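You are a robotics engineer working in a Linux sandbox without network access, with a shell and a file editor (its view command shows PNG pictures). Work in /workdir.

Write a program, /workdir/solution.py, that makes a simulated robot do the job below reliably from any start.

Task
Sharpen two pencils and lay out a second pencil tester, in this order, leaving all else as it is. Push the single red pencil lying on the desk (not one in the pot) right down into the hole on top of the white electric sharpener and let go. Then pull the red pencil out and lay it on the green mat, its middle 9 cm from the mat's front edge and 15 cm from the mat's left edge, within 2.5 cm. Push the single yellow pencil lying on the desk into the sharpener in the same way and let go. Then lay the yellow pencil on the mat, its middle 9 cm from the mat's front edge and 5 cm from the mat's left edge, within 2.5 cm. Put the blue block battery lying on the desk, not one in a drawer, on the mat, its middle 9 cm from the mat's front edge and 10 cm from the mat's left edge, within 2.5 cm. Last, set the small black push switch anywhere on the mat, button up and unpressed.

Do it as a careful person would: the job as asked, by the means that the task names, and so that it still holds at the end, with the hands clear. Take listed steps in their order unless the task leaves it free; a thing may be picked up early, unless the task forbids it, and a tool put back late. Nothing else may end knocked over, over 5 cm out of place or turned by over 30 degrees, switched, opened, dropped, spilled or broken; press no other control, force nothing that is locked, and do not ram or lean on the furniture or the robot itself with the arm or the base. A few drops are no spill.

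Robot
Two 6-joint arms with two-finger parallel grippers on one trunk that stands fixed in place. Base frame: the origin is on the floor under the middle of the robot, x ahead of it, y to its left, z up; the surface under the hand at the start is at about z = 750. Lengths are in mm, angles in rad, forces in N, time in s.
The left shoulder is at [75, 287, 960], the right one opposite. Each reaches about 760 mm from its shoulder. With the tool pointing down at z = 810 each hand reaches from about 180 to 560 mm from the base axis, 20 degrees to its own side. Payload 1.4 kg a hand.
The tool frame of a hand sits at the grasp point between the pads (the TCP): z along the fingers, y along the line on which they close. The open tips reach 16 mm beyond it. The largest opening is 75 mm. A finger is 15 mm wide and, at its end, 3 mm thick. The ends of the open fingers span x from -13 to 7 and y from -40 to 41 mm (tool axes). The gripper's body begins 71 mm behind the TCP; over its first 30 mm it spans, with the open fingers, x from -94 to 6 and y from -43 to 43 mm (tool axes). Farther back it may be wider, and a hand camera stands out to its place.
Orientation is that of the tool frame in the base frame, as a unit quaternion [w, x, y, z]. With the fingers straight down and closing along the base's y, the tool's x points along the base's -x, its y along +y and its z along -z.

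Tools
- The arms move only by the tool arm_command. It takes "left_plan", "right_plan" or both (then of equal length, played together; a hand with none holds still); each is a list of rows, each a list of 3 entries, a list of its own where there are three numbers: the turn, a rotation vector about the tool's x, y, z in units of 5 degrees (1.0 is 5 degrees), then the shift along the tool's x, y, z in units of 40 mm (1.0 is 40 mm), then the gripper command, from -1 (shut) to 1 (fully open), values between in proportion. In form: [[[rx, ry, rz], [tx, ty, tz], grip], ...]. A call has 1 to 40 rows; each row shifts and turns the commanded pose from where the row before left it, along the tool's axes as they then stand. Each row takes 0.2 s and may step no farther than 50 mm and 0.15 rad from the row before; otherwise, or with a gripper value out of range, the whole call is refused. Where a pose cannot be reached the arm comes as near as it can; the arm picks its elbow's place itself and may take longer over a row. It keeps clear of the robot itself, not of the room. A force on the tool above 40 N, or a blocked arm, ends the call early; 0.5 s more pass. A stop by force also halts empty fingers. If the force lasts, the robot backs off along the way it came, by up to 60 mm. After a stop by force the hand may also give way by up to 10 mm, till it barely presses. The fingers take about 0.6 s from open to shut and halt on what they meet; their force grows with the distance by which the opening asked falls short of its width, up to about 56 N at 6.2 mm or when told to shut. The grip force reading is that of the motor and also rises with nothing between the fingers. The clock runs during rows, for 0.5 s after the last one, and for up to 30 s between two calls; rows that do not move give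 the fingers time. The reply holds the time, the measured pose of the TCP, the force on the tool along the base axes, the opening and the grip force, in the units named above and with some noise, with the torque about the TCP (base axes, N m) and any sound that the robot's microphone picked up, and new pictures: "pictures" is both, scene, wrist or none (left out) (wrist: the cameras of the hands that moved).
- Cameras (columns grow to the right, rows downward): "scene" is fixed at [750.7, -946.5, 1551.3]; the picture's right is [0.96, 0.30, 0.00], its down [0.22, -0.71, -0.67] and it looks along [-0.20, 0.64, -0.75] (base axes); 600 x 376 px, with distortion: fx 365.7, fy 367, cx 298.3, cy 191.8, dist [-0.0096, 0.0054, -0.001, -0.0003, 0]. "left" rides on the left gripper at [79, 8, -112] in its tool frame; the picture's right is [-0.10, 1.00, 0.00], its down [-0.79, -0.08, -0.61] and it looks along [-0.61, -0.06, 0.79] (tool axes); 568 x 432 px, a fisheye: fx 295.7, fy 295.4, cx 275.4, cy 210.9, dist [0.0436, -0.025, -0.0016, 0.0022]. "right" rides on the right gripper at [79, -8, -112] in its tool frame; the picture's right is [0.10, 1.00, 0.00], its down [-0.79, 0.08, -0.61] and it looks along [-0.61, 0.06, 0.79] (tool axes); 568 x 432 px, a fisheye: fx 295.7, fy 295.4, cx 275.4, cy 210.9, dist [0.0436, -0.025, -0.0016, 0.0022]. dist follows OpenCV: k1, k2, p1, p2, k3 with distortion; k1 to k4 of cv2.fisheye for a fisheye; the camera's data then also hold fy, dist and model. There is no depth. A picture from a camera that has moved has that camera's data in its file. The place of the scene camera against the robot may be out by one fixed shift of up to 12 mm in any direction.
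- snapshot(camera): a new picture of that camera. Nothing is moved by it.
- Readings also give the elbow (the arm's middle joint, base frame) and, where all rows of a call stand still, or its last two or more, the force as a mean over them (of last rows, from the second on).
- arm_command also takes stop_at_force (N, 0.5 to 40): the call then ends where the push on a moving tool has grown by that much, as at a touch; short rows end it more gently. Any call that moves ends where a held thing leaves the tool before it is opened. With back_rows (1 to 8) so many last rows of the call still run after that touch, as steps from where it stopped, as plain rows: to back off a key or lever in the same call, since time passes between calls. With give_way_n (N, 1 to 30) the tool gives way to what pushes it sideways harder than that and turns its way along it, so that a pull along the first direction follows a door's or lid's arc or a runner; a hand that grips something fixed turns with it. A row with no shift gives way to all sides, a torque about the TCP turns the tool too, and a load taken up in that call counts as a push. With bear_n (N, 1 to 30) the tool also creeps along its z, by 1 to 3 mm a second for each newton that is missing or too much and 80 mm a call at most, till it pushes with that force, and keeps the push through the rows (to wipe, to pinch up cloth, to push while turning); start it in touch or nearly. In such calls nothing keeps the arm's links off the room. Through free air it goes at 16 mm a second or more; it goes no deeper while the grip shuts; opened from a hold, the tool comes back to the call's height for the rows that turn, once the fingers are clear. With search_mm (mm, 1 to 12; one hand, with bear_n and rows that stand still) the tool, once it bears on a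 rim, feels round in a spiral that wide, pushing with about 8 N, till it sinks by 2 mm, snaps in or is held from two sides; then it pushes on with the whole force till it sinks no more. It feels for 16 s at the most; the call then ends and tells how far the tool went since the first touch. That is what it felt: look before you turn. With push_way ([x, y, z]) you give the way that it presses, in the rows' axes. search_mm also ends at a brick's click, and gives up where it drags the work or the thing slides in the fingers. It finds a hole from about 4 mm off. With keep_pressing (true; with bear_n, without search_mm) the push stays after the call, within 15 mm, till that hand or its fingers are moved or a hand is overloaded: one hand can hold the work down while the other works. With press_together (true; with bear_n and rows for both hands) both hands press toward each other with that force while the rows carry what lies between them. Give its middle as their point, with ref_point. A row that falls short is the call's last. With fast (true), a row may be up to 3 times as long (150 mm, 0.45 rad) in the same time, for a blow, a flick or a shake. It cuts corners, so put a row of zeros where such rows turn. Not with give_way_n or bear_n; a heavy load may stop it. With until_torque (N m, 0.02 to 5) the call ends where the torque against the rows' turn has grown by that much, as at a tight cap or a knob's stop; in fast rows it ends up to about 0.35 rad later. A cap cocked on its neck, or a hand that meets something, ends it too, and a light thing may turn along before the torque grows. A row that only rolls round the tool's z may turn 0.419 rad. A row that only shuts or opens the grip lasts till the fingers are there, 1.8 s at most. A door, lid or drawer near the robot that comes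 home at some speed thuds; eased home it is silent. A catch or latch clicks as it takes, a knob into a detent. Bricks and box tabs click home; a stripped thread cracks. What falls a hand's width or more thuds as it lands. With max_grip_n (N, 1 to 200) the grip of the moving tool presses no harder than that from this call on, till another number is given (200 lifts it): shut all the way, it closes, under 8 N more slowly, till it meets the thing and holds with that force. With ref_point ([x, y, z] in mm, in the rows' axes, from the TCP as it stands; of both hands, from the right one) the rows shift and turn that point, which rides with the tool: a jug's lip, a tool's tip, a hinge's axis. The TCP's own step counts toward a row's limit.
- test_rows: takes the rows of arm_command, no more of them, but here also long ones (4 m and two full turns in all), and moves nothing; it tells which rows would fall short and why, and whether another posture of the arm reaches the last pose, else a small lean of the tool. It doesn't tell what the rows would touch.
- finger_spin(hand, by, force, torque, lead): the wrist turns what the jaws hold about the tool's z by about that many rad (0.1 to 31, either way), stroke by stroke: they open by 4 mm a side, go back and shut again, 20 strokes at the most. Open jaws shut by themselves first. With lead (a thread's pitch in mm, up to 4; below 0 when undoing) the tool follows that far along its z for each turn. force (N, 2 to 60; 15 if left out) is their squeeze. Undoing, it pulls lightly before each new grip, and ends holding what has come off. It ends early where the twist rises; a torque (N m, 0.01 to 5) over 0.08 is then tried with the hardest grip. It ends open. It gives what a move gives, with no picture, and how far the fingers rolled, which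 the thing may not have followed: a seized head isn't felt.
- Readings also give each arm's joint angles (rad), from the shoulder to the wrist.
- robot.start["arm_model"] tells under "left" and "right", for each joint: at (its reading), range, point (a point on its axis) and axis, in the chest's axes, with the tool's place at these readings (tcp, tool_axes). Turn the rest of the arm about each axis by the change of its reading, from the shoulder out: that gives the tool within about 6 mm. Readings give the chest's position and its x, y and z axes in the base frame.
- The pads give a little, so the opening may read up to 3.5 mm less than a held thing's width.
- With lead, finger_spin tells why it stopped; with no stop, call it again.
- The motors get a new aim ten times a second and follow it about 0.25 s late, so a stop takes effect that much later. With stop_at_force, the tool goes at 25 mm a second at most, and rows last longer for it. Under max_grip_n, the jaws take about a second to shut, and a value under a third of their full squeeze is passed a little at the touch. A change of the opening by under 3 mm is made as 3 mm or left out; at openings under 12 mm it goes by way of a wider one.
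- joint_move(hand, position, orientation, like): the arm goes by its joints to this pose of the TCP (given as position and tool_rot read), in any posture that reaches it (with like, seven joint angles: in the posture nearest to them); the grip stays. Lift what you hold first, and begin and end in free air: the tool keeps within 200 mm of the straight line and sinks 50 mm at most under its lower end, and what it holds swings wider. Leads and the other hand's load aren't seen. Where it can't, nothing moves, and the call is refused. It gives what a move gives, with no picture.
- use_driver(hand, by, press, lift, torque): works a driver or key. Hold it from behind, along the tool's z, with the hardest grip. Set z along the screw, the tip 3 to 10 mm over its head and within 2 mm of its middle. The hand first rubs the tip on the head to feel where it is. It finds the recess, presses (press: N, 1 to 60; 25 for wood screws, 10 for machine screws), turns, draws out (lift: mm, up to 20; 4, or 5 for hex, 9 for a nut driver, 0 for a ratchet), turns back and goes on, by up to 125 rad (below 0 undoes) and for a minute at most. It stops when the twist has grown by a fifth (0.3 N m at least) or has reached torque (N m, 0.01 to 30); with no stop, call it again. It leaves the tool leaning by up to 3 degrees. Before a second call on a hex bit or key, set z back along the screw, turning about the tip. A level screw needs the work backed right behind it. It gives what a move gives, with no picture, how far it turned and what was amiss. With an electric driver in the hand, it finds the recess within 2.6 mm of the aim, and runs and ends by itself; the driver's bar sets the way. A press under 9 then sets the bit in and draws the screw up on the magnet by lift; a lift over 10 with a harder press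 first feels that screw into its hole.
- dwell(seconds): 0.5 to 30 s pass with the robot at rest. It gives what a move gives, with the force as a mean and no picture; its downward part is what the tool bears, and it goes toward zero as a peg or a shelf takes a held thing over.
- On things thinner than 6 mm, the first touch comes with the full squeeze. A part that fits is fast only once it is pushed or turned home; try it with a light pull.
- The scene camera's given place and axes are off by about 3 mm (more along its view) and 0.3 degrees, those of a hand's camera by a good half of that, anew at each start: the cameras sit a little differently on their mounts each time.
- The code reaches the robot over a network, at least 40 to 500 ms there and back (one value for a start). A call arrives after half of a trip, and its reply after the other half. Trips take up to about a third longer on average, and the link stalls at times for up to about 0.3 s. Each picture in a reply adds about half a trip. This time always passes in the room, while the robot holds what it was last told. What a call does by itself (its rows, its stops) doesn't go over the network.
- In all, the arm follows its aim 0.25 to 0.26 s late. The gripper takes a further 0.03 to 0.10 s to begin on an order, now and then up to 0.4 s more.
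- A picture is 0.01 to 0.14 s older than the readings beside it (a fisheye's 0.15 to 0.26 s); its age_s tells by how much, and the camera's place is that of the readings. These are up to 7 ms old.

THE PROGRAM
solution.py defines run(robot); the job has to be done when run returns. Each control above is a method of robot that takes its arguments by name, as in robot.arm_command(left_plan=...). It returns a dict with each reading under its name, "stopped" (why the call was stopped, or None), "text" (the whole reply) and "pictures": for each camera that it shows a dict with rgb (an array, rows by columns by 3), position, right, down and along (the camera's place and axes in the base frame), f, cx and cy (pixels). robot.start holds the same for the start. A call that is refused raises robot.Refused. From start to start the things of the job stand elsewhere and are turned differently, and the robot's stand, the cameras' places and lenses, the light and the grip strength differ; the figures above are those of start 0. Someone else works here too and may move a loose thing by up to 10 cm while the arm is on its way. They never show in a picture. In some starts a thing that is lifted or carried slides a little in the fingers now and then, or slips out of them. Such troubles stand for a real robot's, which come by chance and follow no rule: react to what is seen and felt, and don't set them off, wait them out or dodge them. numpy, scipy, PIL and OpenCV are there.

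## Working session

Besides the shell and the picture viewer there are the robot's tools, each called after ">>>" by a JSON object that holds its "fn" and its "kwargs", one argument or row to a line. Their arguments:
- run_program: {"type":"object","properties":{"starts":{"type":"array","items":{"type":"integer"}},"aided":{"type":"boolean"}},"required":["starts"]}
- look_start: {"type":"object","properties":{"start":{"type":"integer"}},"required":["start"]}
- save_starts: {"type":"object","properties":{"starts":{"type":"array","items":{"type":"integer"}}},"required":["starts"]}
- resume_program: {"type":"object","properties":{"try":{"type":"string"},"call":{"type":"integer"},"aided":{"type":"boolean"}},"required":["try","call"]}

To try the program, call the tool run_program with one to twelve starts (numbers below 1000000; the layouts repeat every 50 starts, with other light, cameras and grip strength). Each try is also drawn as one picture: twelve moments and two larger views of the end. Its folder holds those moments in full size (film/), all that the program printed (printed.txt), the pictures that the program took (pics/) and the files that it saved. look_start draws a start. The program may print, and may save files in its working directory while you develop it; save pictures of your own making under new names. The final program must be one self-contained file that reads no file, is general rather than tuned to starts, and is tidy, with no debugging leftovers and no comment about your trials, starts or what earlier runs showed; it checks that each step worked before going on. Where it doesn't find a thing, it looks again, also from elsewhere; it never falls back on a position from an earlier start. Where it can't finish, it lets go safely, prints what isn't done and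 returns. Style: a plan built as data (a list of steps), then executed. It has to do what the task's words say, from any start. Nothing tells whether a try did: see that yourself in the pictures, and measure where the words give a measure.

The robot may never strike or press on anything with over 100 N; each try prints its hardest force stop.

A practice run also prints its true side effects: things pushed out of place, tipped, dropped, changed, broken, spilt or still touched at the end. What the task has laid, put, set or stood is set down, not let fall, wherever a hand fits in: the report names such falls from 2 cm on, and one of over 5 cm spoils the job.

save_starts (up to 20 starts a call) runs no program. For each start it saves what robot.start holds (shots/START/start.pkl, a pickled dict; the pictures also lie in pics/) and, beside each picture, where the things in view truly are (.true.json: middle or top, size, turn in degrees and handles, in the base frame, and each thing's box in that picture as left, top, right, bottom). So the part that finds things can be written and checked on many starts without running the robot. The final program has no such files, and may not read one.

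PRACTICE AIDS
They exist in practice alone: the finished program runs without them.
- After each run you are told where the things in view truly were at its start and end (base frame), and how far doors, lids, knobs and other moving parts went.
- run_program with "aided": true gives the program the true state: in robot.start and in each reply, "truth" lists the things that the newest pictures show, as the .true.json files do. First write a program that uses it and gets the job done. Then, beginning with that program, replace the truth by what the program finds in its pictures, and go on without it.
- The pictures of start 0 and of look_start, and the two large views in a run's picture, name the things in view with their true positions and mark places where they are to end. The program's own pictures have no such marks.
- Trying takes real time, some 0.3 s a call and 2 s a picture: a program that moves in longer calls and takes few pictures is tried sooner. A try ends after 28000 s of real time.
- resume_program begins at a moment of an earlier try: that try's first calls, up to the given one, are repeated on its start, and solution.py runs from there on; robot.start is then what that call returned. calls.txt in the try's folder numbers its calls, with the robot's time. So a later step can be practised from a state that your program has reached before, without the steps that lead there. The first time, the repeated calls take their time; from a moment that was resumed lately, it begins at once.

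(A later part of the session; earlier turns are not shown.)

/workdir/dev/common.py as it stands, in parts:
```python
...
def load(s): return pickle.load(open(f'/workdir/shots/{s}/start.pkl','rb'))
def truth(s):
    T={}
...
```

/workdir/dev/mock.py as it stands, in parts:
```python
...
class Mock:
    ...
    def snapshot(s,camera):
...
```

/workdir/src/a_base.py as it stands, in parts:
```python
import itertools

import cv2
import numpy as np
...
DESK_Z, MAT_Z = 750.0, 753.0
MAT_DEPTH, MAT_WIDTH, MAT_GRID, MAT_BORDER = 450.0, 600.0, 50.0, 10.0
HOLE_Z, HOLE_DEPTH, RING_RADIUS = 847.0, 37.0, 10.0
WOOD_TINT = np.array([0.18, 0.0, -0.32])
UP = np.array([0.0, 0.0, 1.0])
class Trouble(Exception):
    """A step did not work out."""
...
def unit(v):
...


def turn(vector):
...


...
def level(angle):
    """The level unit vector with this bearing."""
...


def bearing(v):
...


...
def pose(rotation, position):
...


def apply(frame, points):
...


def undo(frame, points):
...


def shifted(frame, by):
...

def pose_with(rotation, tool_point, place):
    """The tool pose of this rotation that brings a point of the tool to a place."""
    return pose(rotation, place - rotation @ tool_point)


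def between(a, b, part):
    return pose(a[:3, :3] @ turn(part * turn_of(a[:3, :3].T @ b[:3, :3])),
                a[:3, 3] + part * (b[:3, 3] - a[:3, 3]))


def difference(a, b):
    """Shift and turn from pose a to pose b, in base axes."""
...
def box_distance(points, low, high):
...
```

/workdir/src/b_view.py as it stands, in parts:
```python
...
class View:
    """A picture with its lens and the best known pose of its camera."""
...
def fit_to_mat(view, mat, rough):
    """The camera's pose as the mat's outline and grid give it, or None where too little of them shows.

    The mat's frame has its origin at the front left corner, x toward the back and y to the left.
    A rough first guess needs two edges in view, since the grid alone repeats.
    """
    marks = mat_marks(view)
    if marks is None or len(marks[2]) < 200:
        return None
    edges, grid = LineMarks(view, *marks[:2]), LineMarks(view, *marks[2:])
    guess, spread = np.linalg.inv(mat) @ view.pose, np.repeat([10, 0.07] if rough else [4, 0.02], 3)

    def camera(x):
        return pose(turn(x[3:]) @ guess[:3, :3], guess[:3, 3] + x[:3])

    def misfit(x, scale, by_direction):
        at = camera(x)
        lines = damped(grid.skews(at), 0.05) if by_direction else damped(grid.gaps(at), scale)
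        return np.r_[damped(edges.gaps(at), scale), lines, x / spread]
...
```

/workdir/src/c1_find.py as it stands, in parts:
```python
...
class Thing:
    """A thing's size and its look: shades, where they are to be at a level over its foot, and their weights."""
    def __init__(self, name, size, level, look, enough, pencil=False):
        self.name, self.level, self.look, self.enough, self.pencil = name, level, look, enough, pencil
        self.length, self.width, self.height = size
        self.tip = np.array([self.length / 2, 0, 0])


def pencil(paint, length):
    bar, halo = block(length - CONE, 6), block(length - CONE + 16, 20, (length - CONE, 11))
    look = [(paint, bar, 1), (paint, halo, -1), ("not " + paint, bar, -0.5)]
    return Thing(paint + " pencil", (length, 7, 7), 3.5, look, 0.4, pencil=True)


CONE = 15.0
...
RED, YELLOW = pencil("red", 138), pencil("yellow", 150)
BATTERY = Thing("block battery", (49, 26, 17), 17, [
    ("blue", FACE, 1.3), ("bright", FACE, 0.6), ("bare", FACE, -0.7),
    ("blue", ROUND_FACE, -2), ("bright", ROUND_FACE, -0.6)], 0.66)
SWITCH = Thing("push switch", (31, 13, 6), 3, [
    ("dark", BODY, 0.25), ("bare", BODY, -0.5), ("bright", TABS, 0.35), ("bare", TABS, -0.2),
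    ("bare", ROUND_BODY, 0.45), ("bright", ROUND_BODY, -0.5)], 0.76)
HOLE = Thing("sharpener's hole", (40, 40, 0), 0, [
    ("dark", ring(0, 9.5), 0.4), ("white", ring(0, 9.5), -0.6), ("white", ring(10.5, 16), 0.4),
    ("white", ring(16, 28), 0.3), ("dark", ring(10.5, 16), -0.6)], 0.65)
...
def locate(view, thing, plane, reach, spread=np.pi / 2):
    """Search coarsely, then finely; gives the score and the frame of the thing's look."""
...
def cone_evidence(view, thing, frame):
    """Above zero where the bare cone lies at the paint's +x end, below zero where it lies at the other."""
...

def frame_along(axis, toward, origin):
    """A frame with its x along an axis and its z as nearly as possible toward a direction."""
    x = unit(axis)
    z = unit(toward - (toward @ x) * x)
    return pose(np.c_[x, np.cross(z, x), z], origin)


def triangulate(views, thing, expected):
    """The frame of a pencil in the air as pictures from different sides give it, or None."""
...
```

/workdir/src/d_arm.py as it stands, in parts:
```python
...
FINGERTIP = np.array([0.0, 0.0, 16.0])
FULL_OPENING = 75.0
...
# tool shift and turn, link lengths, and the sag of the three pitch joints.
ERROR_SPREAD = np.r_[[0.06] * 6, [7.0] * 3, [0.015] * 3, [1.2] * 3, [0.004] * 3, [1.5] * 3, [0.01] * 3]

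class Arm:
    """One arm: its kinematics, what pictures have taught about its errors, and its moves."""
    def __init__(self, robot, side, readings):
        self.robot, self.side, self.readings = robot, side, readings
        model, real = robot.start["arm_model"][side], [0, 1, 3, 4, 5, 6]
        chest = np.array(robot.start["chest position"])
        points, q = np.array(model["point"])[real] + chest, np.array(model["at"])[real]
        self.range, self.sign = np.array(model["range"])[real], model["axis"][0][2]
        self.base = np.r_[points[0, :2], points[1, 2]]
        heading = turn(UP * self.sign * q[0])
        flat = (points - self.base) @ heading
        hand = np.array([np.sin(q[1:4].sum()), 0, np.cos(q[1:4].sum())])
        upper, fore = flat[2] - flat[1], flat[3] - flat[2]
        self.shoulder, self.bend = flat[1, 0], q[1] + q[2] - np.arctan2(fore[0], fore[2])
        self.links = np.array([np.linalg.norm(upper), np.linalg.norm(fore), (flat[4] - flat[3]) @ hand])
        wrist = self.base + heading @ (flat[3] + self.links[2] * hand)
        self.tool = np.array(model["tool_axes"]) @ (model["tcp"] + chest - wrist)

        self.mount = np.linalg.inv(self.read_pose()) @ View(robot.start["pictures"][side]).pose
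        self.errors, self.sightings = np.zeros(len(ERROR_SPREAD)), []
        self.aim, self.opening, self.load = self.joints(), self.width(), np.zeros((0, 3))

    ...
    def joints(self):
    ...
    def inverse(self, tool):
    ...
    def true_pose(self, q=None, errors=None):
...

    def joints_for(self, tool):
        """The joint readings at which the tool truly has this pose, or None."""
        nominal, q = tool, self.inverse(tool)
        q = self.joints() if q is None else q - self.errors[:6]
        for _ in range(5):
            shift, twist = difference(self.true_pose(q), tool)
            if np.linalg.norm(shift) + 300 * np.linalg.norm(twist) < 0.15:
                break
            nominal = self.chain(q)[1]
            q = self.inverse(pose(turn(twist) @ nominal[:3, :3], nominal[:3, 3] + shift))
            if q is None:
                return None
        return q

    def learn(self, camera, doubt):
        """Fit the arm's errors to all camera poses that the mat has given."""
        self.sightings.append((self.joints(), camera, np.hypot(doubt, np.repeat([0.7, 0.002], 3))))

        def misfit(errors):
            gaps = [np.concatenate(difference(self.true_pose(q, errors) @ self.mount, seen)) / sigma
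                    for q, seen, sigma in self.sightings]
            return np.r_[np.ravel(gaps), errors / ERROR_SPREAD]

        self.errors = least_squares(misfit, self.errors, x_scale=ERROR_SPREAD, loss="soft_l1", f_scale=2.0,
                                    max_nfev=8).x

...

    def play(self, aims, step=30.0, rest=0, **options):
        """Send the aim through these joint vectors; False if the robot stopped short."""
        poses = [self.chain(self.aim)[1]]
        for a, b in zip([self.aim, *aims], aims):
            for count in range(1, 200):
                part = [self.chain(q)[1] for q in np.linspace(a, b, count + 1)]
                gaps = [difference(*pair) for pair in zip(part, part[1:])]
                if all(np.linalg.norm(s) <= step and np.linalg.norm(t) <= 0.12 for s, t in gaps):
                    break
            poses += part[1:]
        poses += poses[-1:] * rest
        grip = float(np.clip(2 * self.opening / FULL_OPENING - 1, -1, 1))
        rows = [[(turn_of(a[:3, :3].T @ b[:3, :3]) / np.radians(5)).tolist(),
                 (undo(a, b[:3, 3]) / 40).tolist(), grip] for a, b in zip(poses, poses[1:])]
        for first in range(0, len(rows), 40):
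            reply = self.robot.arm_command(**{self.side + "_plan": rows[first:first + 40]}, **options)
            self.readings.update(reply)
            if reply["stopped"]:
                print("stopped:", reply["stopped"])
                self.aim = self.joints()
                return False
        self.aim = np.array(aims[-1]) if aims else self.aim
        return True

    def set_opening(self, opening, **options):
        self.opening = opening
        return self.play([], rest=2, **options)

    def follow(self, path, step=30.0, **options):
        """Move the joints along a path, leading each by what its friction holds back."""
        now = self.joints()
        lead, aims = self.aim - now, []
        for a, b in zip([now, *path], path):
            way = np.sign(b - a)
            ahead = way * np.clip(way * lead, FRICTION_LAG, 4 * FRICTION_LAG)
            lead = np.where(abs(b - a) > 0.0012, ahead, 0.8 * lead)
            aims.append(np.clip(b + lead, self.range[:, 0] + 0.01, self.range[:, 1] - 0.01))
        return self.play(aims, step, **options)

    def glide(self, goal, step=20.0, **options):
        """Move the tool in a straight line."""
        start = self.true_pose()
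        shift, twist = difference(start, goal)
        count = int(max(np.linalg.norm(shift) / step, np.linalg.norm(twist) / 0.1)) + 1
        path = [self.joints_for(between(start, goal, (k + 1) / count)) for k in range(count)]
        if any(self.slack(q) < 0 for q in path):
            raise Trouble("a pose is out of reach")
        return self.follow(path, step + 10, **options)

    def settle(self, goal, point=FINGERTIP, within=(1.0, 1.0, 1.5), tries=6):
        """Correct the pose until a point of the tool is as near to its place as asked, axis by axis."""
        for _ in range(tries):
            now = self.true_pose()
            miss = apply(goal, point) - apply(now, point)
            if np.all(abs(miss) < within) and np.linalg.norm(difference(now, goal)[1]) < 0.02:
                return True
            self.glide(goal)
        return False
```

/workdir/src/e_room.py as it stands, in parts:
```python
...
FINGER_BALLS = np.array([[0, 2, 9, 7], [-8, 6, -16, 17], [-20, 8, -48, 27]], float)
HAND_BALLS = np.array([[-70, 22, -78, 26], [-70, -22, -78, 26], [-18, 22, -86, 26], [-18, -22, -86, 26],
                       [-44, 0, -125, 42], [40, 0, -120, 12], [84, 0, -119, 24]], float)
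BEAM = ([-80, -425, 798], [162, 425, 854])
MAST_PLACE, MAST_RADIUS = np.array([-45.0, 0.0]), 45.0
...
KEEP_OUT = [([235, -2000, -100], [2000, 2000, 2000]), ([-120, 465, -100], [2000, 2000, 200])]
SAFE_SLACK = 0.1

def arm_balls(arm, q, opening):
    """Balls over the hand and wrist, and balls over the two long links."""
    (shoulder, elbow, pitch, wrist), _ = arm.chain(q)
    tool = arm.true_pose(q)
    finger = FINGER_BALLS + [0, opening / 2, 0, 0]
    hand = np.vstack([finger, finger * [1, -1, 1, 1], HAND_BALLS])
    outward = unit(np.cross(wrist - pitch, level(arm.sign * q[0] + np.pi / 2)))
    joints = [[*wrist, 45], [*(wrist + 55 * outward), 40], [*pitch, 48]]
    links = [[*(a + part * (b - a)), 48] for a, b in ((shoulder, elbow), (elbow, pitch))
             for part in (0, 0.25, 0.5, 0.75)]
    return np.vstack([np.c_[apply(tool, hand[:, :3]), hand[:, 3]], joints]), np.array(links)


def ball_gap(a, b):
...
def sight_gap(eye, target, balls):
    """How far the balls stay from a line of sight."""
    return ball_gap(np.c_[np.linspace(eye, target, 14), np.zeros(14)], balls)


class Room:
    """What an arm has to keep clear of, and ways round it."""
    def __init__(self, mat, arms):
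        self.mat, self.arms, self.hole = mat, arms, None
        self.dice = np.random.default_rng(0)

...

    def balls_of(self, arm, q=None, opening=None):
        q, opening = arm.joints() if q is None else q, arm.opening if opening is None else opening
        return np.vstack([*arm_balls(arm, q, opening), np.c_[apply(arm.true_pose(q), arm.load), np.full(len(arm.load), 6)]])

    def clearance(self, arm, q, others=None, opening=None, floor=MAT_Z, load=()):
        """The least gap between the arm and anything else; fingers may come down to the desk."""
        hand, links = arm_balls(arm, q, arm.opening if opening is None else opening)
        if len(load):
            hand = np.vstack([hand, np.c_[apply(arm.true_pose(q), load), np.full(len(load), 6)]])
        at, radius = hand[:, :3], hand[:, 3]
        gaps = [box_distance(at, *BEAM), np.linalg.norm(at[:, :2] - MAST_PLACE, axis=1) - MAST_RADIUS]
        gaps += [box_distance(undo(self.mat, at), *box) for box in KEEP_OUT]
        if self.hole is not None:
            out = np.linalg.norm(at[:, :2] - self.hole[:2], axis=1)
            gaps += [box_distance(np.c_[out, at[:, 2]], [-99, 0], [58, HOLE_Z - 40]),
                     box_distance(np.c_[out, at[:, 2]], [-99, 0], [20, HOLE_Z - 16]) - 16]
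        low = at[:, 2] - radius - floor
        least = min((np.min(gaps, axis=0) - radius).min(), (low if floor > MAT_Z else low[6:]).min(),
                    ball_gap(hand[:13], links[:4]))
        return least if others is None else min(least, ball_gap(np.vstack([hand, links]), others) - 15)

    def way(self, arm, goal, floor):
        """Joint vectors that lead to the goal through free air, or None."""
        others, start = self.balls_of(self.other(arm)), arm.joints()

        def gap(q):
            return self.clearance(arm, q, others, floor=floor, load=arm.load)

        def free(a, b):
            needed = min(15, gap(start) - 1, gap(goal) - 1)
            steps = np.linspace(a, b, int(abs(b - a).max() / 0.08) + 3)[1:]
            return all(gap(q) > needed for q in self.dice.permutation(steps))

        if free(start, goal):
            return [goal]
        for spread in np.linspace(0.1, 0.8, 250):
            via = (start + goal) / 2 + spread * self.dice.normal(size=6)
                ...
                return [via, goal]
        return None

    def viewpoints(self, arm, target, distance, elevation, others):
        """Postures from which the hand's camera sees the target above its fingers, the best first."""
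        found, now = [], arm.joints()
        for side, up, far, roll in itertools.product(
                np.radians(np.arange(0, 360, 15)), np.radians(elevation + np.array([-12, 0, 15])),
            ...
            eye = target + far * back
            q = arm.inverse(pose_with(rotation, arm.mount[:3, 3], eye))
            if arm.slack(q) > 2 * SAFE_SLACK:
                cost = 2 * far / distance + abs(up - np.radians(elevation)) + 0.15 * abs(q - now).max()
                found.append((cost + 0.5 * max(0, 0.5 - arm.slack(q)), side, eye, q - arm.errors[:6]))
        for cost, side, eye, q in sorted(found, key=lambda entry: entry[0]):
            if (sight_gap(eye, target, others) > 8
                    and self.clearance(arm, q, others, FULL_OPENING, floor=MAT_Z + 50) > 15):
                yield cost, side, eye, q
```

```bash
cd /workdir; python3 - <<'EOF'
def edit(p,*pairs):
    s=open(p).read()
    for a,b in pairs:
        assert s.count(a)==1,(p,a,s.count(a)); s=s.replace(a,b)
    open(p,'w').write(s)
edit('src/a_base.py',('HOLE_Z, HOLE_DEPTH, RING_RADIUS = 847.0, 37.0, 10.0','HOLE_Z, HOLE_DEPTH = 847.0, 37.0'),
 ('import itertools\n','import itertools\nfrom typing import NamedTuple\n'),
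 ('''def between(a, b, part):''','''def frame_along(axis, toward, origin):
    """A frame with its x along an axis and its z as nearly as possible toward a direction."""
    x = unit(axis)
    z = unit(toward - (toward @ x) * x)
    return pose(np.c_[x, np.cross(z, x), z], origin)


def between(a, b, part):'''),
 ('''def pose_with(''','''def raised(frame, by):
    return shifted(frame, by * UP)


def turned(frame, vector):
    """A frame turned about its own axes."""
    return frame @ pose(turn(vector), 0)


def pose_with('''))
edit('src/b_view.py',('[10, 0.07] if rough','[14, 0.07] if rough'))
s=open('src/c1_find.py').read()
s=s[:s.index('def frame_along')]+'''def triangulate(views, thing, expected, sides=2):
    """The frame of a pencil in the air as pictures from so many sides give it, or None."""
    painted = np.outer([-thing.length / 2, thing.length / 2 - CONE], [1, 0, 0])
    for reach, spread in ((36, 0.5), (10, 0.12)):
        ends, axis = apply(expected, painted), expected[:3, 0]
        middle, normals = ends.mean(axis=0), []
        rows = [np.r_[-axis, axis, thing.length - CONE], *(0.02 * np.c_[np.eye(6), ends.ravel()])]
        for view in views:
            eye = view.pose[:3, 3]
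            score, seen = locate(view, thing, frame_along(axis, eye - middle, middle), reach, spread)
            print("      sight", round(score, 2), undo(frame_along(axis, eye - middle, middle), seen[:3, 3]).round(1))  # DEV
            if score > 0.25:
                ray = unit(seen[:3, 3] - eye)
                normal = unit(np.cross(ray, seen[:3, 0]))
                along = 0.15 * np.cross(normal, ray)
                rows += [score * np.r_[normal, 0, 0, 0, normal @ eye], score * np.r_[0, 0, 0, normal, normal @ eye],
                         score * np.r_[along, along, 2 * along @ eye]]
                normals.append(normal)
        if len(normals) < sides or np.linalg.svd(normals)[1][sides - 1] < 0.25:
            return None
        rows = np.array(rows)
        blunt, sharp = np.linalg.lstsq(rows[:, :6], rows[:, 6], rcond=None)[0].reshape(2, 3)
        expected = frame_along(sharp - blunt, expected[:3, 2], (blunt + sharp + CONE * unit(sharp - blunt)) / 2)
    return expected
'''
open('src/c1_find.py','w').write(s)
edit('src/c1_find.py',('''        self.tip = np.array([self.length / 2, 0, 0])
''','''        self.tip = np.array([self.length / 2, 0, 0])

    def blunt_half(self):
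        """The same pencil, known only by the part that stands out of the sharpener."""
        look = [(shade, lambda x, y, region=region: region(x, y) & (x < 20), weight)
                for shade, region, weight in self.look]
        return Thing(self.name, (self.length, self.width, self.height), self.level, look, self.enough, True)
'''),('(40, 40, 0), 0, [','(40, 40, 0), HOLE_Z - DESK_Z, ['))
edit('src/d_arm.py',('[7.0] * 3,','[14.0, 14.0, 7.0],'),
('''    def joints_for(self, tool):
        """The joint readings at which the tool truly has this pose, or None."""
        nominal, q = tool, self.inverse(tool)
        q = self.joints() if q is None else q - self.errors[:6]
''','''    def rough_joints(self, tool):
        q = self.inverse(shifted(tool, -self.errors[6:9]))
        return None if q is None else q - self.errors[:6]

    def joints_for(self, tool):
        """The joint readings at which the tool truly has this pose, or None."""
        q = self.rough_joints(tool)
        q = self.joints() if q is None else q
'''),
('''        self.sightings.append((self.joints(), camera, np.hypot(doubt, np.repeat([0.7, 0.002], 3))))
''','''        now = self.joints()
        self.sightings = [old for old in self.sightings if abs(old[0] - now).max() > 0.12][-20:]
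        self.sightings.append((now, camera, np.hypot(doubt, np.repeat([0.7, 0.002], 3))))
'''),
('''    def play(self, aims, step=30.0, rest=0, **options):
        """Send the aim through these joint vectors; False if the robot stopped short."""''','''    def play(self, aims, step=30.0, rest=1):
        """Send the aim through these joint vectors."""'''),
('''rows[first:first + 40]}, **options)
            self.readings.update(reply)
            if reply["stopped"]:
                print("stopped:", reply["stopped"])
                self.aim = self.joints()
                return False
        self.aim = np.array(aims[-1]) if aims else self.aim
        return True

    def set_opening(self, opening, **options):
        self.opening = opening
        return self.play([], rest=2, **options)

    def follow(self, path, step=30.0, **options):''','''rows[first:first + 40]})
            self.readings.update(reply)
            if reply["stopped"]:
                print(reply["text"][:900])  # DEV
                self.retake_aim()
                raise Trouble(f"the {self.side} arm was stopped: {reply['stopped']}")
        self.aim = np.array(aims[-1]) if aims else self.aim

    def retake_aim(self):
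        """After a stop the commanded pose is unknown: set it to the pose that the arm is in."""
        self.aim = self.joints()
        try:
            self.readings.update(self.robot.joint_move(
                hand=self.side, position=list(self.readings[self.side + "_position"]),
                orientation=list(self.readings[self.side + "_tool_rot"]),
                like=list(self.readings[self.side + "_joint angles"])))
            print("retaken", np.degrees(self.joints() - self.aim).round(2), self.readings["text"][:300])  # DEV
        except self.robot.Refused as refusal:
            print("The aim was not set anew:", refusal)

    def set_opening(self, opening):
        self.opening = opening
        self.play([], rest=2)

    def relax(self):
        """Stop pressing on whatever the tool touches."""
        self.play([self.joints()], rest=0)

    def follow(self, path, step=30.0):'''),
('''        return self.play(aims, step, **options)

    def glide(self, goal, step=20.0, **options):''','''        self.play(aims, step)

    def glide(self, goal, step=20.0):'''),
('''        return self.follow(path, step + 10, **options)
''','''        self.follow(path, step + 10)
'''),
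('''                return True
            self.glide(goal)
        return False
''','''                return
            self.glide(goal)

    def press_down(self, goal, overshoots=(3, 6, 9)):
        """Go gently down to a pose and on until the tool sinks no more; gives its height over the pose."""
        height = np.inf
        for beyond in overshoots:
            self.glide(raised(goal, -beyond), step=5)
            before, height = height, self.true_pose()[2, 3] - goal[2, 3]
            print("      press", beyond, difference(goal, self.true_pose())[0].round(1), self.readings[self.side + "_wrist_force"])  # DEV
            if before - height < 1.2:
                break
        self.relax()
        return height
'''))
edit('src/e_room.py',
('''    return ball_gap(np.c_[np.linspace(eye, target, 14), np.zeros(14)], balls)''','''    return ball_gap(np.c_[np.linspace(eye, target + 30 * unit(eye - target), 14), np.zeros(14)], balls)'''),
('''        self.mat, self.arms, self.hole = mat, arms, None
''','''        self.mat, self.arms, self.places, self.standing = mat, arms, {}, None
'''),
('''    def balls_of(self, arm, q=None, opening=None):
        q, opening = arm.joints() if q is None else q, arm.opening if opening is None else opening
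        return np.vstack([*arm_balls(arm, q, opening), np.c_[apply(arm.true_pose(q), arm.load), np.full(len(arm.load), 6)]])

    def clearance(self, arm, q, others=None, opening=None, floor=MAT_Z, load=()):
        """The least gap between the arm and anything else; fingers may come down to the desk."""
        hand, links = arm_balls(arm, q, arm.opening if opening is None else opening)
        if len(load):
            hand = np.vstack([hand, np.c_[apply(arm.true_pose(q), load), np.full(len(load), 6)]])
        at, radius = hand[:, :3], hand[:, 3]
        gaps = [box_distance(at, *BEAM), np.linalg.norm(at[:, :2] - MAST_PLACE, axis=1) - MAST_RADIUS]
        gaps += [box_distance(undo(self.mat, at), *box) for box in KEEP_OUT]
        if self.hole is not None:
            out = np.linalg.norm(at[:, :2] - self.hole[:2], axis=1)
''','''    @property
    def hole(self):
        return self.places[HOLE][:3, 3]

    def ground(self, point):
        """The height of the mat or desk under a point."""
        x, y, _ = undo(self.mat, point)
        return MAT_Z if 0 < x < MAT_DEPTH and -MAT_WIDTH < y < 0 else DESK_Z

    def balls_of(self, arm):
        """Balls over an arm and what it holds, and over a pencil that stands in the sharpener."""
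        balls = [*arm_balls(arm, arm.joints(), arm.opening, arm.load)]
        if self.standing:
            balls.append(np.c_[self.hole + np.outer(np.arange(10, 120, 20), UP), np.zeros(6)])
        return np.vstack(balls)

    def clearance(self, arm, q, opening, load=(), others=None, floor=None):
        """The least gap between the arm and anything else; with no floor, fingers may come down to the desk."""
        hand, links = arm_balls(arm, q, opening, load)
        at, radius = hand[:, :3], hand[:, 3]
        own = at - arm.errors[6:9]
        gaps = [box_distance(own, *BEAM), np.linalg.norm(own[:, :2] - MAST_PLACE, axis=1) - MAST_RADIUS]
        gaps += [box_distance(undo(self.mat, at), *box) for box in KEEP_OUT]
        if HOLE not in self.places:
            gaps.append(at[:, 2] - HOLE_Z)
        else:
            out = np.linalg.norm(at[:, :2] - self.hole[:2], axis=1)
'''),
('''        low = at[:, 2] - radius - floor
        least = min((np.min(gaps, axis=0) - radius).min(), (low if floor > MAT_Z else low[6:]).min(),
                    ball_gap(hand[:13], links[:4]))''','''        low = at[:, 2] - radius - floor if floor else (at[:, 2] - radius - MAT_Z - 20)[2 * len(FINGER_BALLS):]
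        least = min((np.min(gaps, axis=0) - radius).min(), low.min(), ball_gap(hand[:13], links[:4]))'''),
('''    def way(self, arm, goal, floor):''','''    def way(self, arm, goal):'''),
('''self.clearance(arm, q, others, floor=floor, load=arm.load)''','''self.clearance(arm, q, arm.opening, arm.load, others, MAT_Z + 35)'''),
('''    def viewpoints(self, arm, target, distance, elevation, others):
        """Postures from which the hand's camera sees the target above its fingers, the best first."""
        found, now = [], arm.joints()
''','''    def viewpoints(self, arm, target, distance, elevation):
        """Bearings and postures from which the hand's camera sees the target above its fingers, the best first."""
        found, now, others = [], arm.joints(), self.balls_of(self.other(arm))
'''),
('''            q = arm.inverse(pose_with(rotation, arm.mount[:3, 3], eye))''','''            q = arm.rough_joints(pose_with(rotation, arm.mount[:3, 3], eye))'''),
('''side, eye, q - arm.errors[:6]))
        for cost, side''','''side, eye, q))
        for _, side'''),
('''self.clearance(arm, q, others, FULL_OPENING, floor=MAT_Z + 50) > 15):
                yield cost, side, eye, q''','''self.clearance(arm, q, FULL_OPENING, (), others, MAT_Z + 50) > 15):
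                yield side, q'''),
('''def arm_balls(arm, q, opening):
    """Balls over the hand and wrist, and balls over the two long links."""''','''def arm_balls(arm, q, opening, load):
    """Balls over the hand, its load and the wrist, and balls over the two long links."""'''),
('''finger * [1, -1, 1, 1], HAND_BALLS])''','''finger * [1, -1, 1, 1], HAND_BALLS, *load])'''))
edit('src/d_arm.py',('np.zeros((0, 3))','()'))
EOF
cat > src/f_grip.py <<'EOF'
# ---------------------------------------------------------------- choosing a grip

DOWN = turn([0, np.pi, 0])
LIFT, BACK_OFF, PLAY = 75.0, 35.0, 14.0


class Grip(NamedTuple):
    """An arm's hold on a thing (the tool's pose in the thing's frame), and the thing's frames at both ends."""
    thing: Thing
    arm: Arm
    hold: np.ndarray
    source: np.ndarray
    target: np.ndarray


def backed_off(tool):
    return shifted(tool, -BACK_OFF * tool[:3, 2])


def holds(thing, depth):
    """Ways to hold a thing across its width with the fingertips so far past its middle, and their costs."""
    if thing.pencil:
        alongs = [(0.02 * abs(80 - far), thing.length / 2 - far) for far in (80, 68, 95, 112)]
    else:
        alongs = [(0, 0)]
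    for (cost, along), flip, tilt in itertools.product(alongs, (0, np.pi), np.radians([0, 8, -8, 16, -16, 24, -24, 32])):
        rotation = turn([0, -tilt, 0]) @ turn(UP * flip) @ DOWN
        yield cost + 2 * abs(tilt), pose_with(rotation, FINGERTIP, np.array([along, 0, -depth]))


def leaning(frame, cost=0.0):
    """A lying thing's frame, and the same rolled a little, with their costs."""
    return [(cost + 7 * abs(lean), turned(frame, [lean, 0, 0])) for lean in (0, 0.12, -0.12, 0.24, -0.24)]


def all_round(frame):
    """A pencil's frame in every roll about its axis."""
    return [(0.0, turned(frame, [roll, 0, 0])) for roll in np.radians(np.arange(0, 360, 10))]


def crowding(room, thing, tool):
    """The cost of the open fingers coming near the other things that lie about."""
    half = (thing.width + PLAY) / 2
    fingers = apply(tool, [[x, way * (half + thick), z] for way in (1, -1) for x in (-8, 0, 8)
                           for thick, z in ((0, 16), (3, 16), (5, 8), (8, -2))])
    gap = np.inf
    for other, frame in room.places.items():
        if other not in (thing, HOLE):
            corner = np.array([other.length, other.width, other.height]) / 2
            gap = min(gap, box_distance(undo(frame, fingers), -corner, corner).min())
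    return 0.8 * max(0, 4 - gap)


def choose_grip(room, thing, depth, sources, targets, favourite=None):
    """The easiest grip that takes a thing from one of the sources to one of the targets, or None."""
    def costs(arm, hold, places):
        found = []
        for cost, place in places:
            tool = place @ hold
            slack = min(arm.slack(arm.rough_joints(at)) for at in (tool, raised(tool, LIFT)))
            if slack > SAFE_SLACK:
                found.append((cost + 4 * max(0, 0.5 - slack) + crowding(room, thing, tool), place))
        return sorted(found, key=lambda entry: entry[0])

    def fits(arm, tool):
        postures = [arm.joints_for(at) for at in (tool, raised(tool, LIFT), backed_off(tool))]
        return all(arm.slack(q) > 0.7 * SAFE_SLACK and room.clearance(arm, q, thing.width + PLAY) > 3 for q in postures)

    options = []
    for arm, (cost, hold) in itertools.product(room.arms, holds(thing, depth)):
        starts = costs(arm, hold, sources)
        ends = starts and costs(arm, hold, targets)
        if ends:
            options.append((cost + starts[0][0] + ends[0][0] - 0.5 * (arm is favourite), arm, hold, starts, ends))
    best = np.inf, None
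    for bound, arm, hold, starts, ends in sorted(options, key=lambda entry: entry[0]):
        if bound >= best[0]:
            break
        start, end = (next((p for p in places if fits(arm, p[1] @ hold)), None) for places in (starts, ends))
        if start and end:
            cost = bound + start[0] - starts[0][0] + end[0] - ends[0][0]
            best = min(best, (cost, Grip(thing, arm, hold, start[1], end[1])), key=lambda entry: entry[0])
    if best[1]: print("    grip", thing.name, best[1].arm.side, "cost", round(best[0], 2), "z", best[1].hold[:3, 2].round(2), "x", best[1].hold[0, 0].round(1), "along", apply(best[1].hold, FINGERTIP)[0].round(), [(np.degrees(best[1].arm.joints_for(p @ best[1].hold)).round(), (p @ best[1].hold)[:3, 2].round(2)) for p in best[1][3:]])  # DEV
    return best[1]


EOF
cat > dev/t10.py <<'EOF'
import sys,time; sys.path.insert(0,'/workdir/dev')
import common,pickle
exec(''.join(open(f'/workdir/src/{n}.py').read() for n in('a_base','b_view','c0_mat','c1_find','d_arm','e_room','f_grip')))
np.set_printoptions(suppress=True,linewidth=250,precision=2)
class R: pass
for s in map(int,sys.argv[1:]):
    r=R();r.start=common.load(s);T=common.truth(s);rd=dict(r.start);arms=[Arm(r,h,rd) for h in('left','right')]
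    a=np.radians(T['mat']['yaw']+90); M=pose(turn(UP*a),np.r_[T['mat']['centre'][:2],753]-225*level(a)+300*level(a+np.pi/2))
    room=Room(M,arms);room.places[HOLE]=pose(np.eye(3),np.r_[T['hole']['top'][:2],847.])
    TH=dict(red=RED,yellow=YELLOW,battery=BATTERY,switch=SWITCH)
    for k,th in TH.items(): room.places[th]=pose(turn(UP*np.radians(T[k]['yaw']+(90 if k=='battery' else 0))),np.r_[T[k]['centre'][:2],750+th.height/2])
    print(s,M[:2,3]);t=time.time()
    for th,g in((RED,(90,-150)),(YELLOW,(90,-50)),(BATTERY,(90,-100)),(SWITCH,(45,-210))):
        tg=[p for yaw in(0,np.pi,.25,-.25,np.pi+.25,np.pi-.25) for p in leaning(M@pose(turn(UP*yaw),[*g,th.height/2]),6*abs(np.sin(yaw)))]
        if th.pencil:
            H=all_round(frame_along(-UP,level(0),room.hole+UP*(th.length/2-37)))
            res=[choose_grip(room,th,3.5,leaning(room.places[th]),H),choose_grip(room,th,6,H,tg)]
        else: res=[choose_grip(room,th,th.height/2,leaning(room.places[th]),tg)]
        if None in res: print('   NONE',th.name,[x is None for x in res])
        if res[-1]: room.places[th]=res[-1].target
    print(time.time()-t)
EOF
python3 dev/t10.py 0 2 9 36
```

```text
0 [441.   0.]
    grip red pencil left cost 1.3 z [ 0.41  0.   -0.91] x -0.9 along -11.0 [(array([ 54.,  41., 100.,  24., 109.,  51.]), array([ 0.41,  0.  , -0.91])), (array([ 41.,  46.,  93.,  42., 156., -89.]), array([ 0.59,  0.7 , -0.41]))]
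    grip red pencil left cost 4.88 z [ 0.53  0.   -0.85] x -0.8 along -43.0 [(array([ 39.,  39.,  91.,  49., 148., -91.]), array([ 0.55,  0.65, -0.53])), (array([ 48.,  70.,  48.,  30., 105.,  48.]), array([ 0.53, -0.2 , -0.82]))]
    grip yellow pencil right cost 0.0 z [-0.  0. -1.] x 1.0 along -5.0 [(array([45., 47., 89., 44., 90., 45.]), array([ 0., -0., -1.])), (array([ 34.,  60.,  83., -53.,  34.,   0.]), array([-0.,  1.,  0.]))]
    grip yellow pencil left cost 1.83 z [ 0.53  0.   -0.85] x -0.8 along -20.0 [(array([ 39.,  40.,  92.,  46., 148., -91.]), array([ 0.55,  0.65, -0.53])), (array([ 42.,  63.,  60.,  32., 111.,  37.]), array([ 0.53,  0.  , -0.85]))]
    grip block battery right cost 0.65 z [ 0.28  0.   -0.96] x -1.0 along 0.0 [(array([ 33.,  33., 114.,  20.,  99.,  32.]), array([ 0.28,  0.  , -0.96])), (array([23., 59., 63., 42., 96., 23.]), array([ 0.28,  0.  , -0.96]))]
    grip push switch right cost 0.28 z [-0.14  0.   -0.99] x 1.0 along 0.0 [(array([ 44.,  31., 118.,  27.,  84., -53.]), array([-0.02,  0.14, -0.99])), (array([11., 49., 82., 40., 92., 11.]), array([ 0.14, -0.  , -0.99]))]
2.069612741470337
2 [524.03 -99.77]
    grip red pencil right cost 0.34 z [-0.  0. -1.] x 1.0 along -11.0 [(array([ 41.,  45.,  93.,  42.,  90., -94.]), array([-0.,  0., -1.])), (array([ 12.,  71.,  59., -40.,  32.,   0.]), array([0.34, 0.94, 0.  ]))]
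    grip red pencil right cost 0.28 z [-0.  0. -1.] x 1.0 along -11.0 [(array([ 12.,  71.,  58., -40.,  32.,   0.]), array([0.34, 0.94, 0.  ])), (array([-1., 54., 76., 51., 90., 44.]), array([ 0., -0., -1.]))]
    grip yellow pencil right cost 0.84 z [-0.  0. -1.] x 1.0 along -5.0 [(array([31., 57., 70., 47., 88., 76.]), array([ 0.08,  0.08, -0.99])), (array([ 12.,  71.,  59., -40.,  32.,   0.]), array([0.34, 0.94, 0.  ]))]
    grip yellow pencil right cost 1.68 z [-0.  0. -1.] x 1.0 along -5.0 [(array([ 12.,  71.,  58., -40.,  32.,   0.]), array([0.34, 0.94, 0.  ])), (array([ 4., 60., 64., 45., 81., 50.]), array([ 0.17,  0.17, -0.97]))]
    grip block battery right cost 0.38 z [ 0.14  0.   -0.99] x -1.0 along 0.0 [(array([ 25.,  40., 101.,  36.,  97.,  69.]), array([ 0.1 , -0.1 , -0.99])), (array([ 6., 54., 73., 48., 96., 51.]), array([ 0.1 , -0.1 , -0.99]))]
    grip push switch right cost 0.0 z [ 0.  0. -1.] x -1.0 along 0.0 [(array([ 64.,  48.,  86.,  46.,  90., -44.]), array([-0.,  0., -1.])), (array([ -2.,  38., 105.,  37.,  90.,  43.]), array([ 0., -0., -1.]))]
2.1590518951416016
9 [346.77 347.03]
    grip red pencil left cost 1.21 z [ 0.41  0.   -0.91] x 0.9 along -11.0 [(array([ 48.,  24., 145.,  12., 114., -87.]), array([ 0.29,  0.29, -0.91])), (array([-16., -11., 152.,   8., 152.,  55.]), array([-0.  ,  0.91, -0.41]))]
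    grip red pencil left cost 1.12 z [ 0.53  0.   -0.85] x -0.8 along -11.0 [(array([ -8.,  13., 142.,  29., 148., -86.]), array([-0.15,  0.84, -0.53])), (array([  6.,  40., 104.,  14., 114.,  47.]), array([ 0.37,  0.37, -0.85]))]
    grip yellow pencil left cost 1.21 z [ 0.41  0.   -0.91] x 0.9 along -5.0 [(array([-14.,  34., 126.,  41.,  78.,  29.]), array([-0.29, -0.29, -0.91])), (array([-16., -11., 152.,   8., 152.,  55.]), array([-0.  ,  0.91, -0.41]))]
    grip yellow pencil left cost 1.12 z [ 0.53  0.   -0.85] x -0.8 along -5.0 [(array([ -8.,  13., 142.,  29., 148., -86.]), array([-0.15,  0.84, -0.53])), (array([ -5.,  29., 125.,   0., 110.,  35.]), array([ 0.37,  0.37, -0.85]))]
    grip block battery left cost 0.27 z [ 0.  0. -1.] x -1.0 along 0.0 [(array([  7.,  33., 115.,  32.,  90.,  52.]), array([ 0.,  0., -1.])), (array([-9., 53., 77., 50., 90., 36.]), array([ 0.,  0., -1.]))]
    grip push switch left cost 1.03 z [ 0.  0. -1.] x -1.0 along 0.0 [(array([ 50.,  29., 121.,  29.,  90.,  41.]), array([ 0., -0., -1.])), (array([ 3., 58., 68., 49., 85., 48.]), array([ 0.08, -0.08, -0.99]))]
2.034184217453003
36 [541. 100.]
    grip red pencil left cost 1.46 z [ 0.41  0.   -0.91] x -0.9 along -11.0 [(array([ 38.,  36., 110.,  15., 105.,  36.]), array([ 0.41,  0.  , -0.91])), (array([-17.,  59.,  67.,  46.,  24.,  98.]), array([ 0.31, -0.86, -0.41]))]
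    grip red pencil left cost 7.3 z [ 0.53  0.   -0.85] x -0.8 along -43.0 [(array([-16.,  54.,  63.,  56.,  32.,  98.]), array([ 0.29, -0.8 , -0.53])), (array([31., 73., 44., 29., 87., 21.]), array([ 0.46, -0.33, -0.82]))]
    grip yellow pencil left cost 0.87 z [-0.  0. -1.] x 1.0 along -5.0 [(array([25., 52., 78., 49., 90., 25.]), array([ 0., -0., -1.])), (array([-14.,  47., 113., -69.,  26.,   0.]), array([ 0.64, -0.77,  0.  ]))]
    grip yellow pencil left cost 3.14 z [ 0.53  0.   -0.85] x -0.8 along -37.0 [(array([-16.,  54.,  63.,  56.,  32.,  98.]), array([ 0.29, -0.8 , -0.53])), (array([ 28.,  66.,  56.,  30., 104.,  24.]), array([ 0.53,  0.  , -0.85]))]
   NONE block battery [True]
    grip push switch right cost 1.48 z [-0.41  0.   -0.91] x 0.9 along 0.0 [(array([ 46.,  28., 123.,  22.,  67., -72.]), array([-0.2 ,  0.35, -0.91])), (array([21., 64., 56., 37., 98., 19.]), array([ 0.41, -0.  , -0.91]))]
1.942168951034546
```

```bash
cd /workdir; python3 - <<'EOF'
import sys; sys.path.insert(0,'dev')
open('dev/ed.py','w').write('''def edit(p,*pairs):
    p='/workdir/'+p; s=open(p).read()
    for a,b in pairs:
        assert s.count(a)==1,(p,a,s.count(a)); s=s.replace(a,b)
    open(p,'w').write(s)
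''')
from ed import edit
edit('src/f_grip.py',('''def backed_off(tool):
    return shifted(tool, -BACK_OFF * tool[:3, 2])
''','''def backed(tool, by):
    return shifted(tool, -by * tool[:3, 2])


def postures(place, hold):
    """The tool's pose at a place, and the poses by which it comes and goes."""
    tool = place @ hold
    return [tool, raised(tool, LIFT), backed(tool, BACK_OFF)] if place[2, 0] < -0.7 else [tool, backed(tool, LIFT)]
'''),
('''    for (cost, along), flip, tilt in itertools.product(alongs, (0, np.pi), np.radians([0, 8, -8, 16, -16, 24, -24, 32])):
''','''    for (cost, along), flip, tilt in itertools.product(alongs, (0, np.pi), np.radians(np.arange(-32, 33, 8))):
'''),
('''            tool = place @ hold
            slack = min(arm.slack(arm.rough_joints(at)) for at in (tool, raised(tool, LIFT)))
            if slack > SAFE_SLACK:
                found.append((cost + 4 * max(0, 0.5 - slack) + crowding(room, thing, tool), place))
''','''            slack = min(arm.slack(arm.rough_joints(tool)) for tool in postures(place, hold))
            if slack > SAFE_SLACK:
                found.append((cost + 4 * max(0, 0.5 - slack) + crowding(room, thing, place @ hold), place))
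'''),
('''    def fits(arm, tool):
        postures = [arm.joints_for(at) for at in (tool, raised(tool, LIFT), backed_off(tool))]
        return all(arm.slack(q) > 0.7 * SAFE_SLACK and room.clearance(arm, q, thing.width + PLAY) > 3 for q in postures)
''','''    def fits(arm, hold, place):
        return all(arm.slack(q) > 0.7 * SAFE_SLACK and room.clearance(arm, q, thing.width + PLAY) > 3
                   for q in map(arm.joints_for, postures(place, hold)))
'''),('fits(arm, p[1] @ hold)','fits(arm, hold, p[1])'))
EOF
cat > src/g_job.py <<'EOF'
# ---------------------------------------------------------------- the job

LOOSE = (RED, YELLOW, BATTERY, SWITCH)
ATTEMPTS, NEAR_ENOUGH = 7, 14.0
# Where the cameras are pointed in a search, in the mat's frame.
SEARCH = [(-100, -50), (-200, -100), (40, 130), (90, -130), (-100, -260), (-130, 170), (-260, 60), (-260, -260),
          (170, 60), (120, -340), (0, 300), (-100, -450)]
SEARCH_AREA = ([-340, -600, -200], [240, 420, 200])


class Job:
    """The steps of the job, and the looking and handling that they are made of."""

    def __init__(self, robot):
        self.robot, self.readings = robot, dict(robot.start)
        self.arms = [Arm(robot, side, self.readings) for side in ("left", "right")]
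        self.room, self.grip, self.goals = None, None, {}
        self.last_seen, self.sureness = {}, {}

    # -- getting about

    def travel(self, arm, q):
        way = self.room.way(arm, q) if arm.slack(q) > 0 else None
        if way is None:
            raise Trouble(f"the {arm.side} arm has no free way")
        arm.follow(way)

    def park(self, arm):
        q = arm.inverse(pose(DOWN, [250, np.sign(arm.base[1]) * 340, 1010]))
        if abs(q - arm.joints()).max() > 0.1:
            self.travel(arm, q)

    def hand_to(self, arm, tool):
        self.park(self.room.other(arm))
        self.travel(arm, arm.joints_for(tool))

    def nearest_first(self, point):
        return sorted(self.arms, key=lambda arm: np.linalg.norm(arm.base - point))

    # -- looking

    def look(self, arm, picture=None):
        """A picture of the hand's camera; the mat in it keeps the arm's errors known."""
        view = View(picture or self.robot.snapshot(camera=arm.side)["pictures"][arm.side])
        view.pose = arm.true_pose() @ arm.mount
        fit = fit_to_mat(view, self.room.mat, rough=len(arm.sightings) < 2)
        print("      look", len(LOG), arm.side, round(self.readings["time"]), *((difference(view.pose, fit[0])[0].round(1), np.degrees(difference(view.pose, fit[0])[1]).round(1), fit[1][:3].round(1)) if fit else ["no fit"]))  # DEV
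        if fit:
            arm.learn(*fit)
            view.pose = arm.true_pose() @ arm.mount
        log(self, arm, view, fit)  # DEV
        return view

    def views_of(self, arm, target, distance, elevation, avoid=()):
        """Pictures of a point, each from a new side."""
        sides, arm.opening = list(avoid), FULL_OPENING
        for side, q in self.room.viewpoints(arm, target, distance, elevation):
            way = all(abs(np.sin(side - used)) > 0.6 for used in sides) and self.room.way(arm, q)
            if way:
                sides.append(side)
                arm.follow(way)
                yield self.look(arm)

    def notice(self, view, thing, near, reach, share=1.0):
        """Look for a thing round a point in a picture and note where it lies; True if it is there."""
        def search(point, within):
            ground = DESK_Z if thing is HOLE else self.room.ground(point)
            return locate(view, thing, pose(self.room.mat[:3, :3], [*point[:2], ground + thing.level]), within)

        score, frame = search(near, reach)
        if score > thing.enough / 2 and self.room.ground(frame[:3, 3]) != self.room.ground(near):
            score, frame = search(frame[:3, 3], 6)
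        print("      notice", thing.name, round(score, 2), undo(self.room.mat, frame[:3, 3]).round(1), round(np.degrees(bearing(frame[:3, 0]))))  # DEV
        if score < share * thing.enough or box_distance(undo(self.room.mat, frame[:3, 3]), *SEARCH_AREA) > 0:
            return False
        if thing.pencil:
            evidence, old = cone_evidence(view, thing, frame), self.room.places.get(thing)
            if old is not None and np.linalg.norm(old[:3, 3] - frame[:3, 3]) < 20:
                evidence += self.sureness[thing] * (old[:3, 0] @ frame[:3, 0])
            if abs(evidence) < 0.1:
                return False
            self.sureness[thing] = abs(evidence)
            frame = turned(frame, UP * np.pi * (evidence < 0))
            frame = shifted(frame, CONE / 2 * frame[:3, 0])
        self.room.places[thing] = frame if thing is HOLE else raised(frame, thing.height / 2 - thing.level)
        self.last_seen[thing] = frame[:3, 3]
        return True

    def notice_missing(self, view, near):
        for thing in (*LOOSE, HOLE):
            if thing not in self.room.places and thing is not self.room.standing:
                self.notice(view, thing, near, 230)

    def find(self, thing):
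        """Where a thing lies; if that is not known, look from one place after another."""
        spots = [apply(self.room.mat, [x, y, 0]) for x, y in SEARCH]
        if thing in self.last_seen:
            spots = [self.last_seen[thing], *sorted(spots, key=lambda s: np.linalg.norm(s - self.last_seen[thing]))]
        for spot in spots:
            if thing in self.room.places:
                break
            spot, arm = np.r_[spot[:2], MAT_Z], self.nearest_first(spot)[0]
            self.park(self.room.other(arm))
            for view in itertools.islice(self.views_of(arm, spot, 240, 65), 2):
                self.notice_missing(view, spot)
                if thing in self.room.places:
                    break
        if thing not in self.room.places:
            raise Trouble(f"the {thing.name} is nowhere to be seen")
        return self.room.places[thing]

    def by_the_hole(self, views):
        """Note the hole's place, and shift the cameras that see it so that they agree on it."""
        rings = [(view, *locate(view, HOLE, self.room.places[HOLE], 14)) for view in views]
        print("      rings", [(round(s, 2), undo(self.room.mat, f[:3, 3]).round(1)) for _, s, f in rings])  # DEV
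        rings = [(view, frame[:3, 3]) for view, score, frame in rings if score > HOLE.enough]
        if not rings:
            del self.room.places[HOLE]
            raise Trouble("the sharpener's hole is not where it was")
        return rings

    def watch_hole(self, arm, avoid=()):
        """Pictures of the sharpener from up to two sides, which also give the hole's place anew."""
        views = list(itertools.islice(self.views_of(arm, self.room.hole + 20 * UP, 200, 38, avoid), 2))
        rings = self.by_the_hole(views)
        self.room.places[HOLE][:3, 3] = np.mean([ring for _, ring in rings], axis=0)
        for view, ring in rings:
            view.pose = shifted(view.pose, self.room.hole - ring)
        return views
EOF
echo
```

```text
(no output)
```

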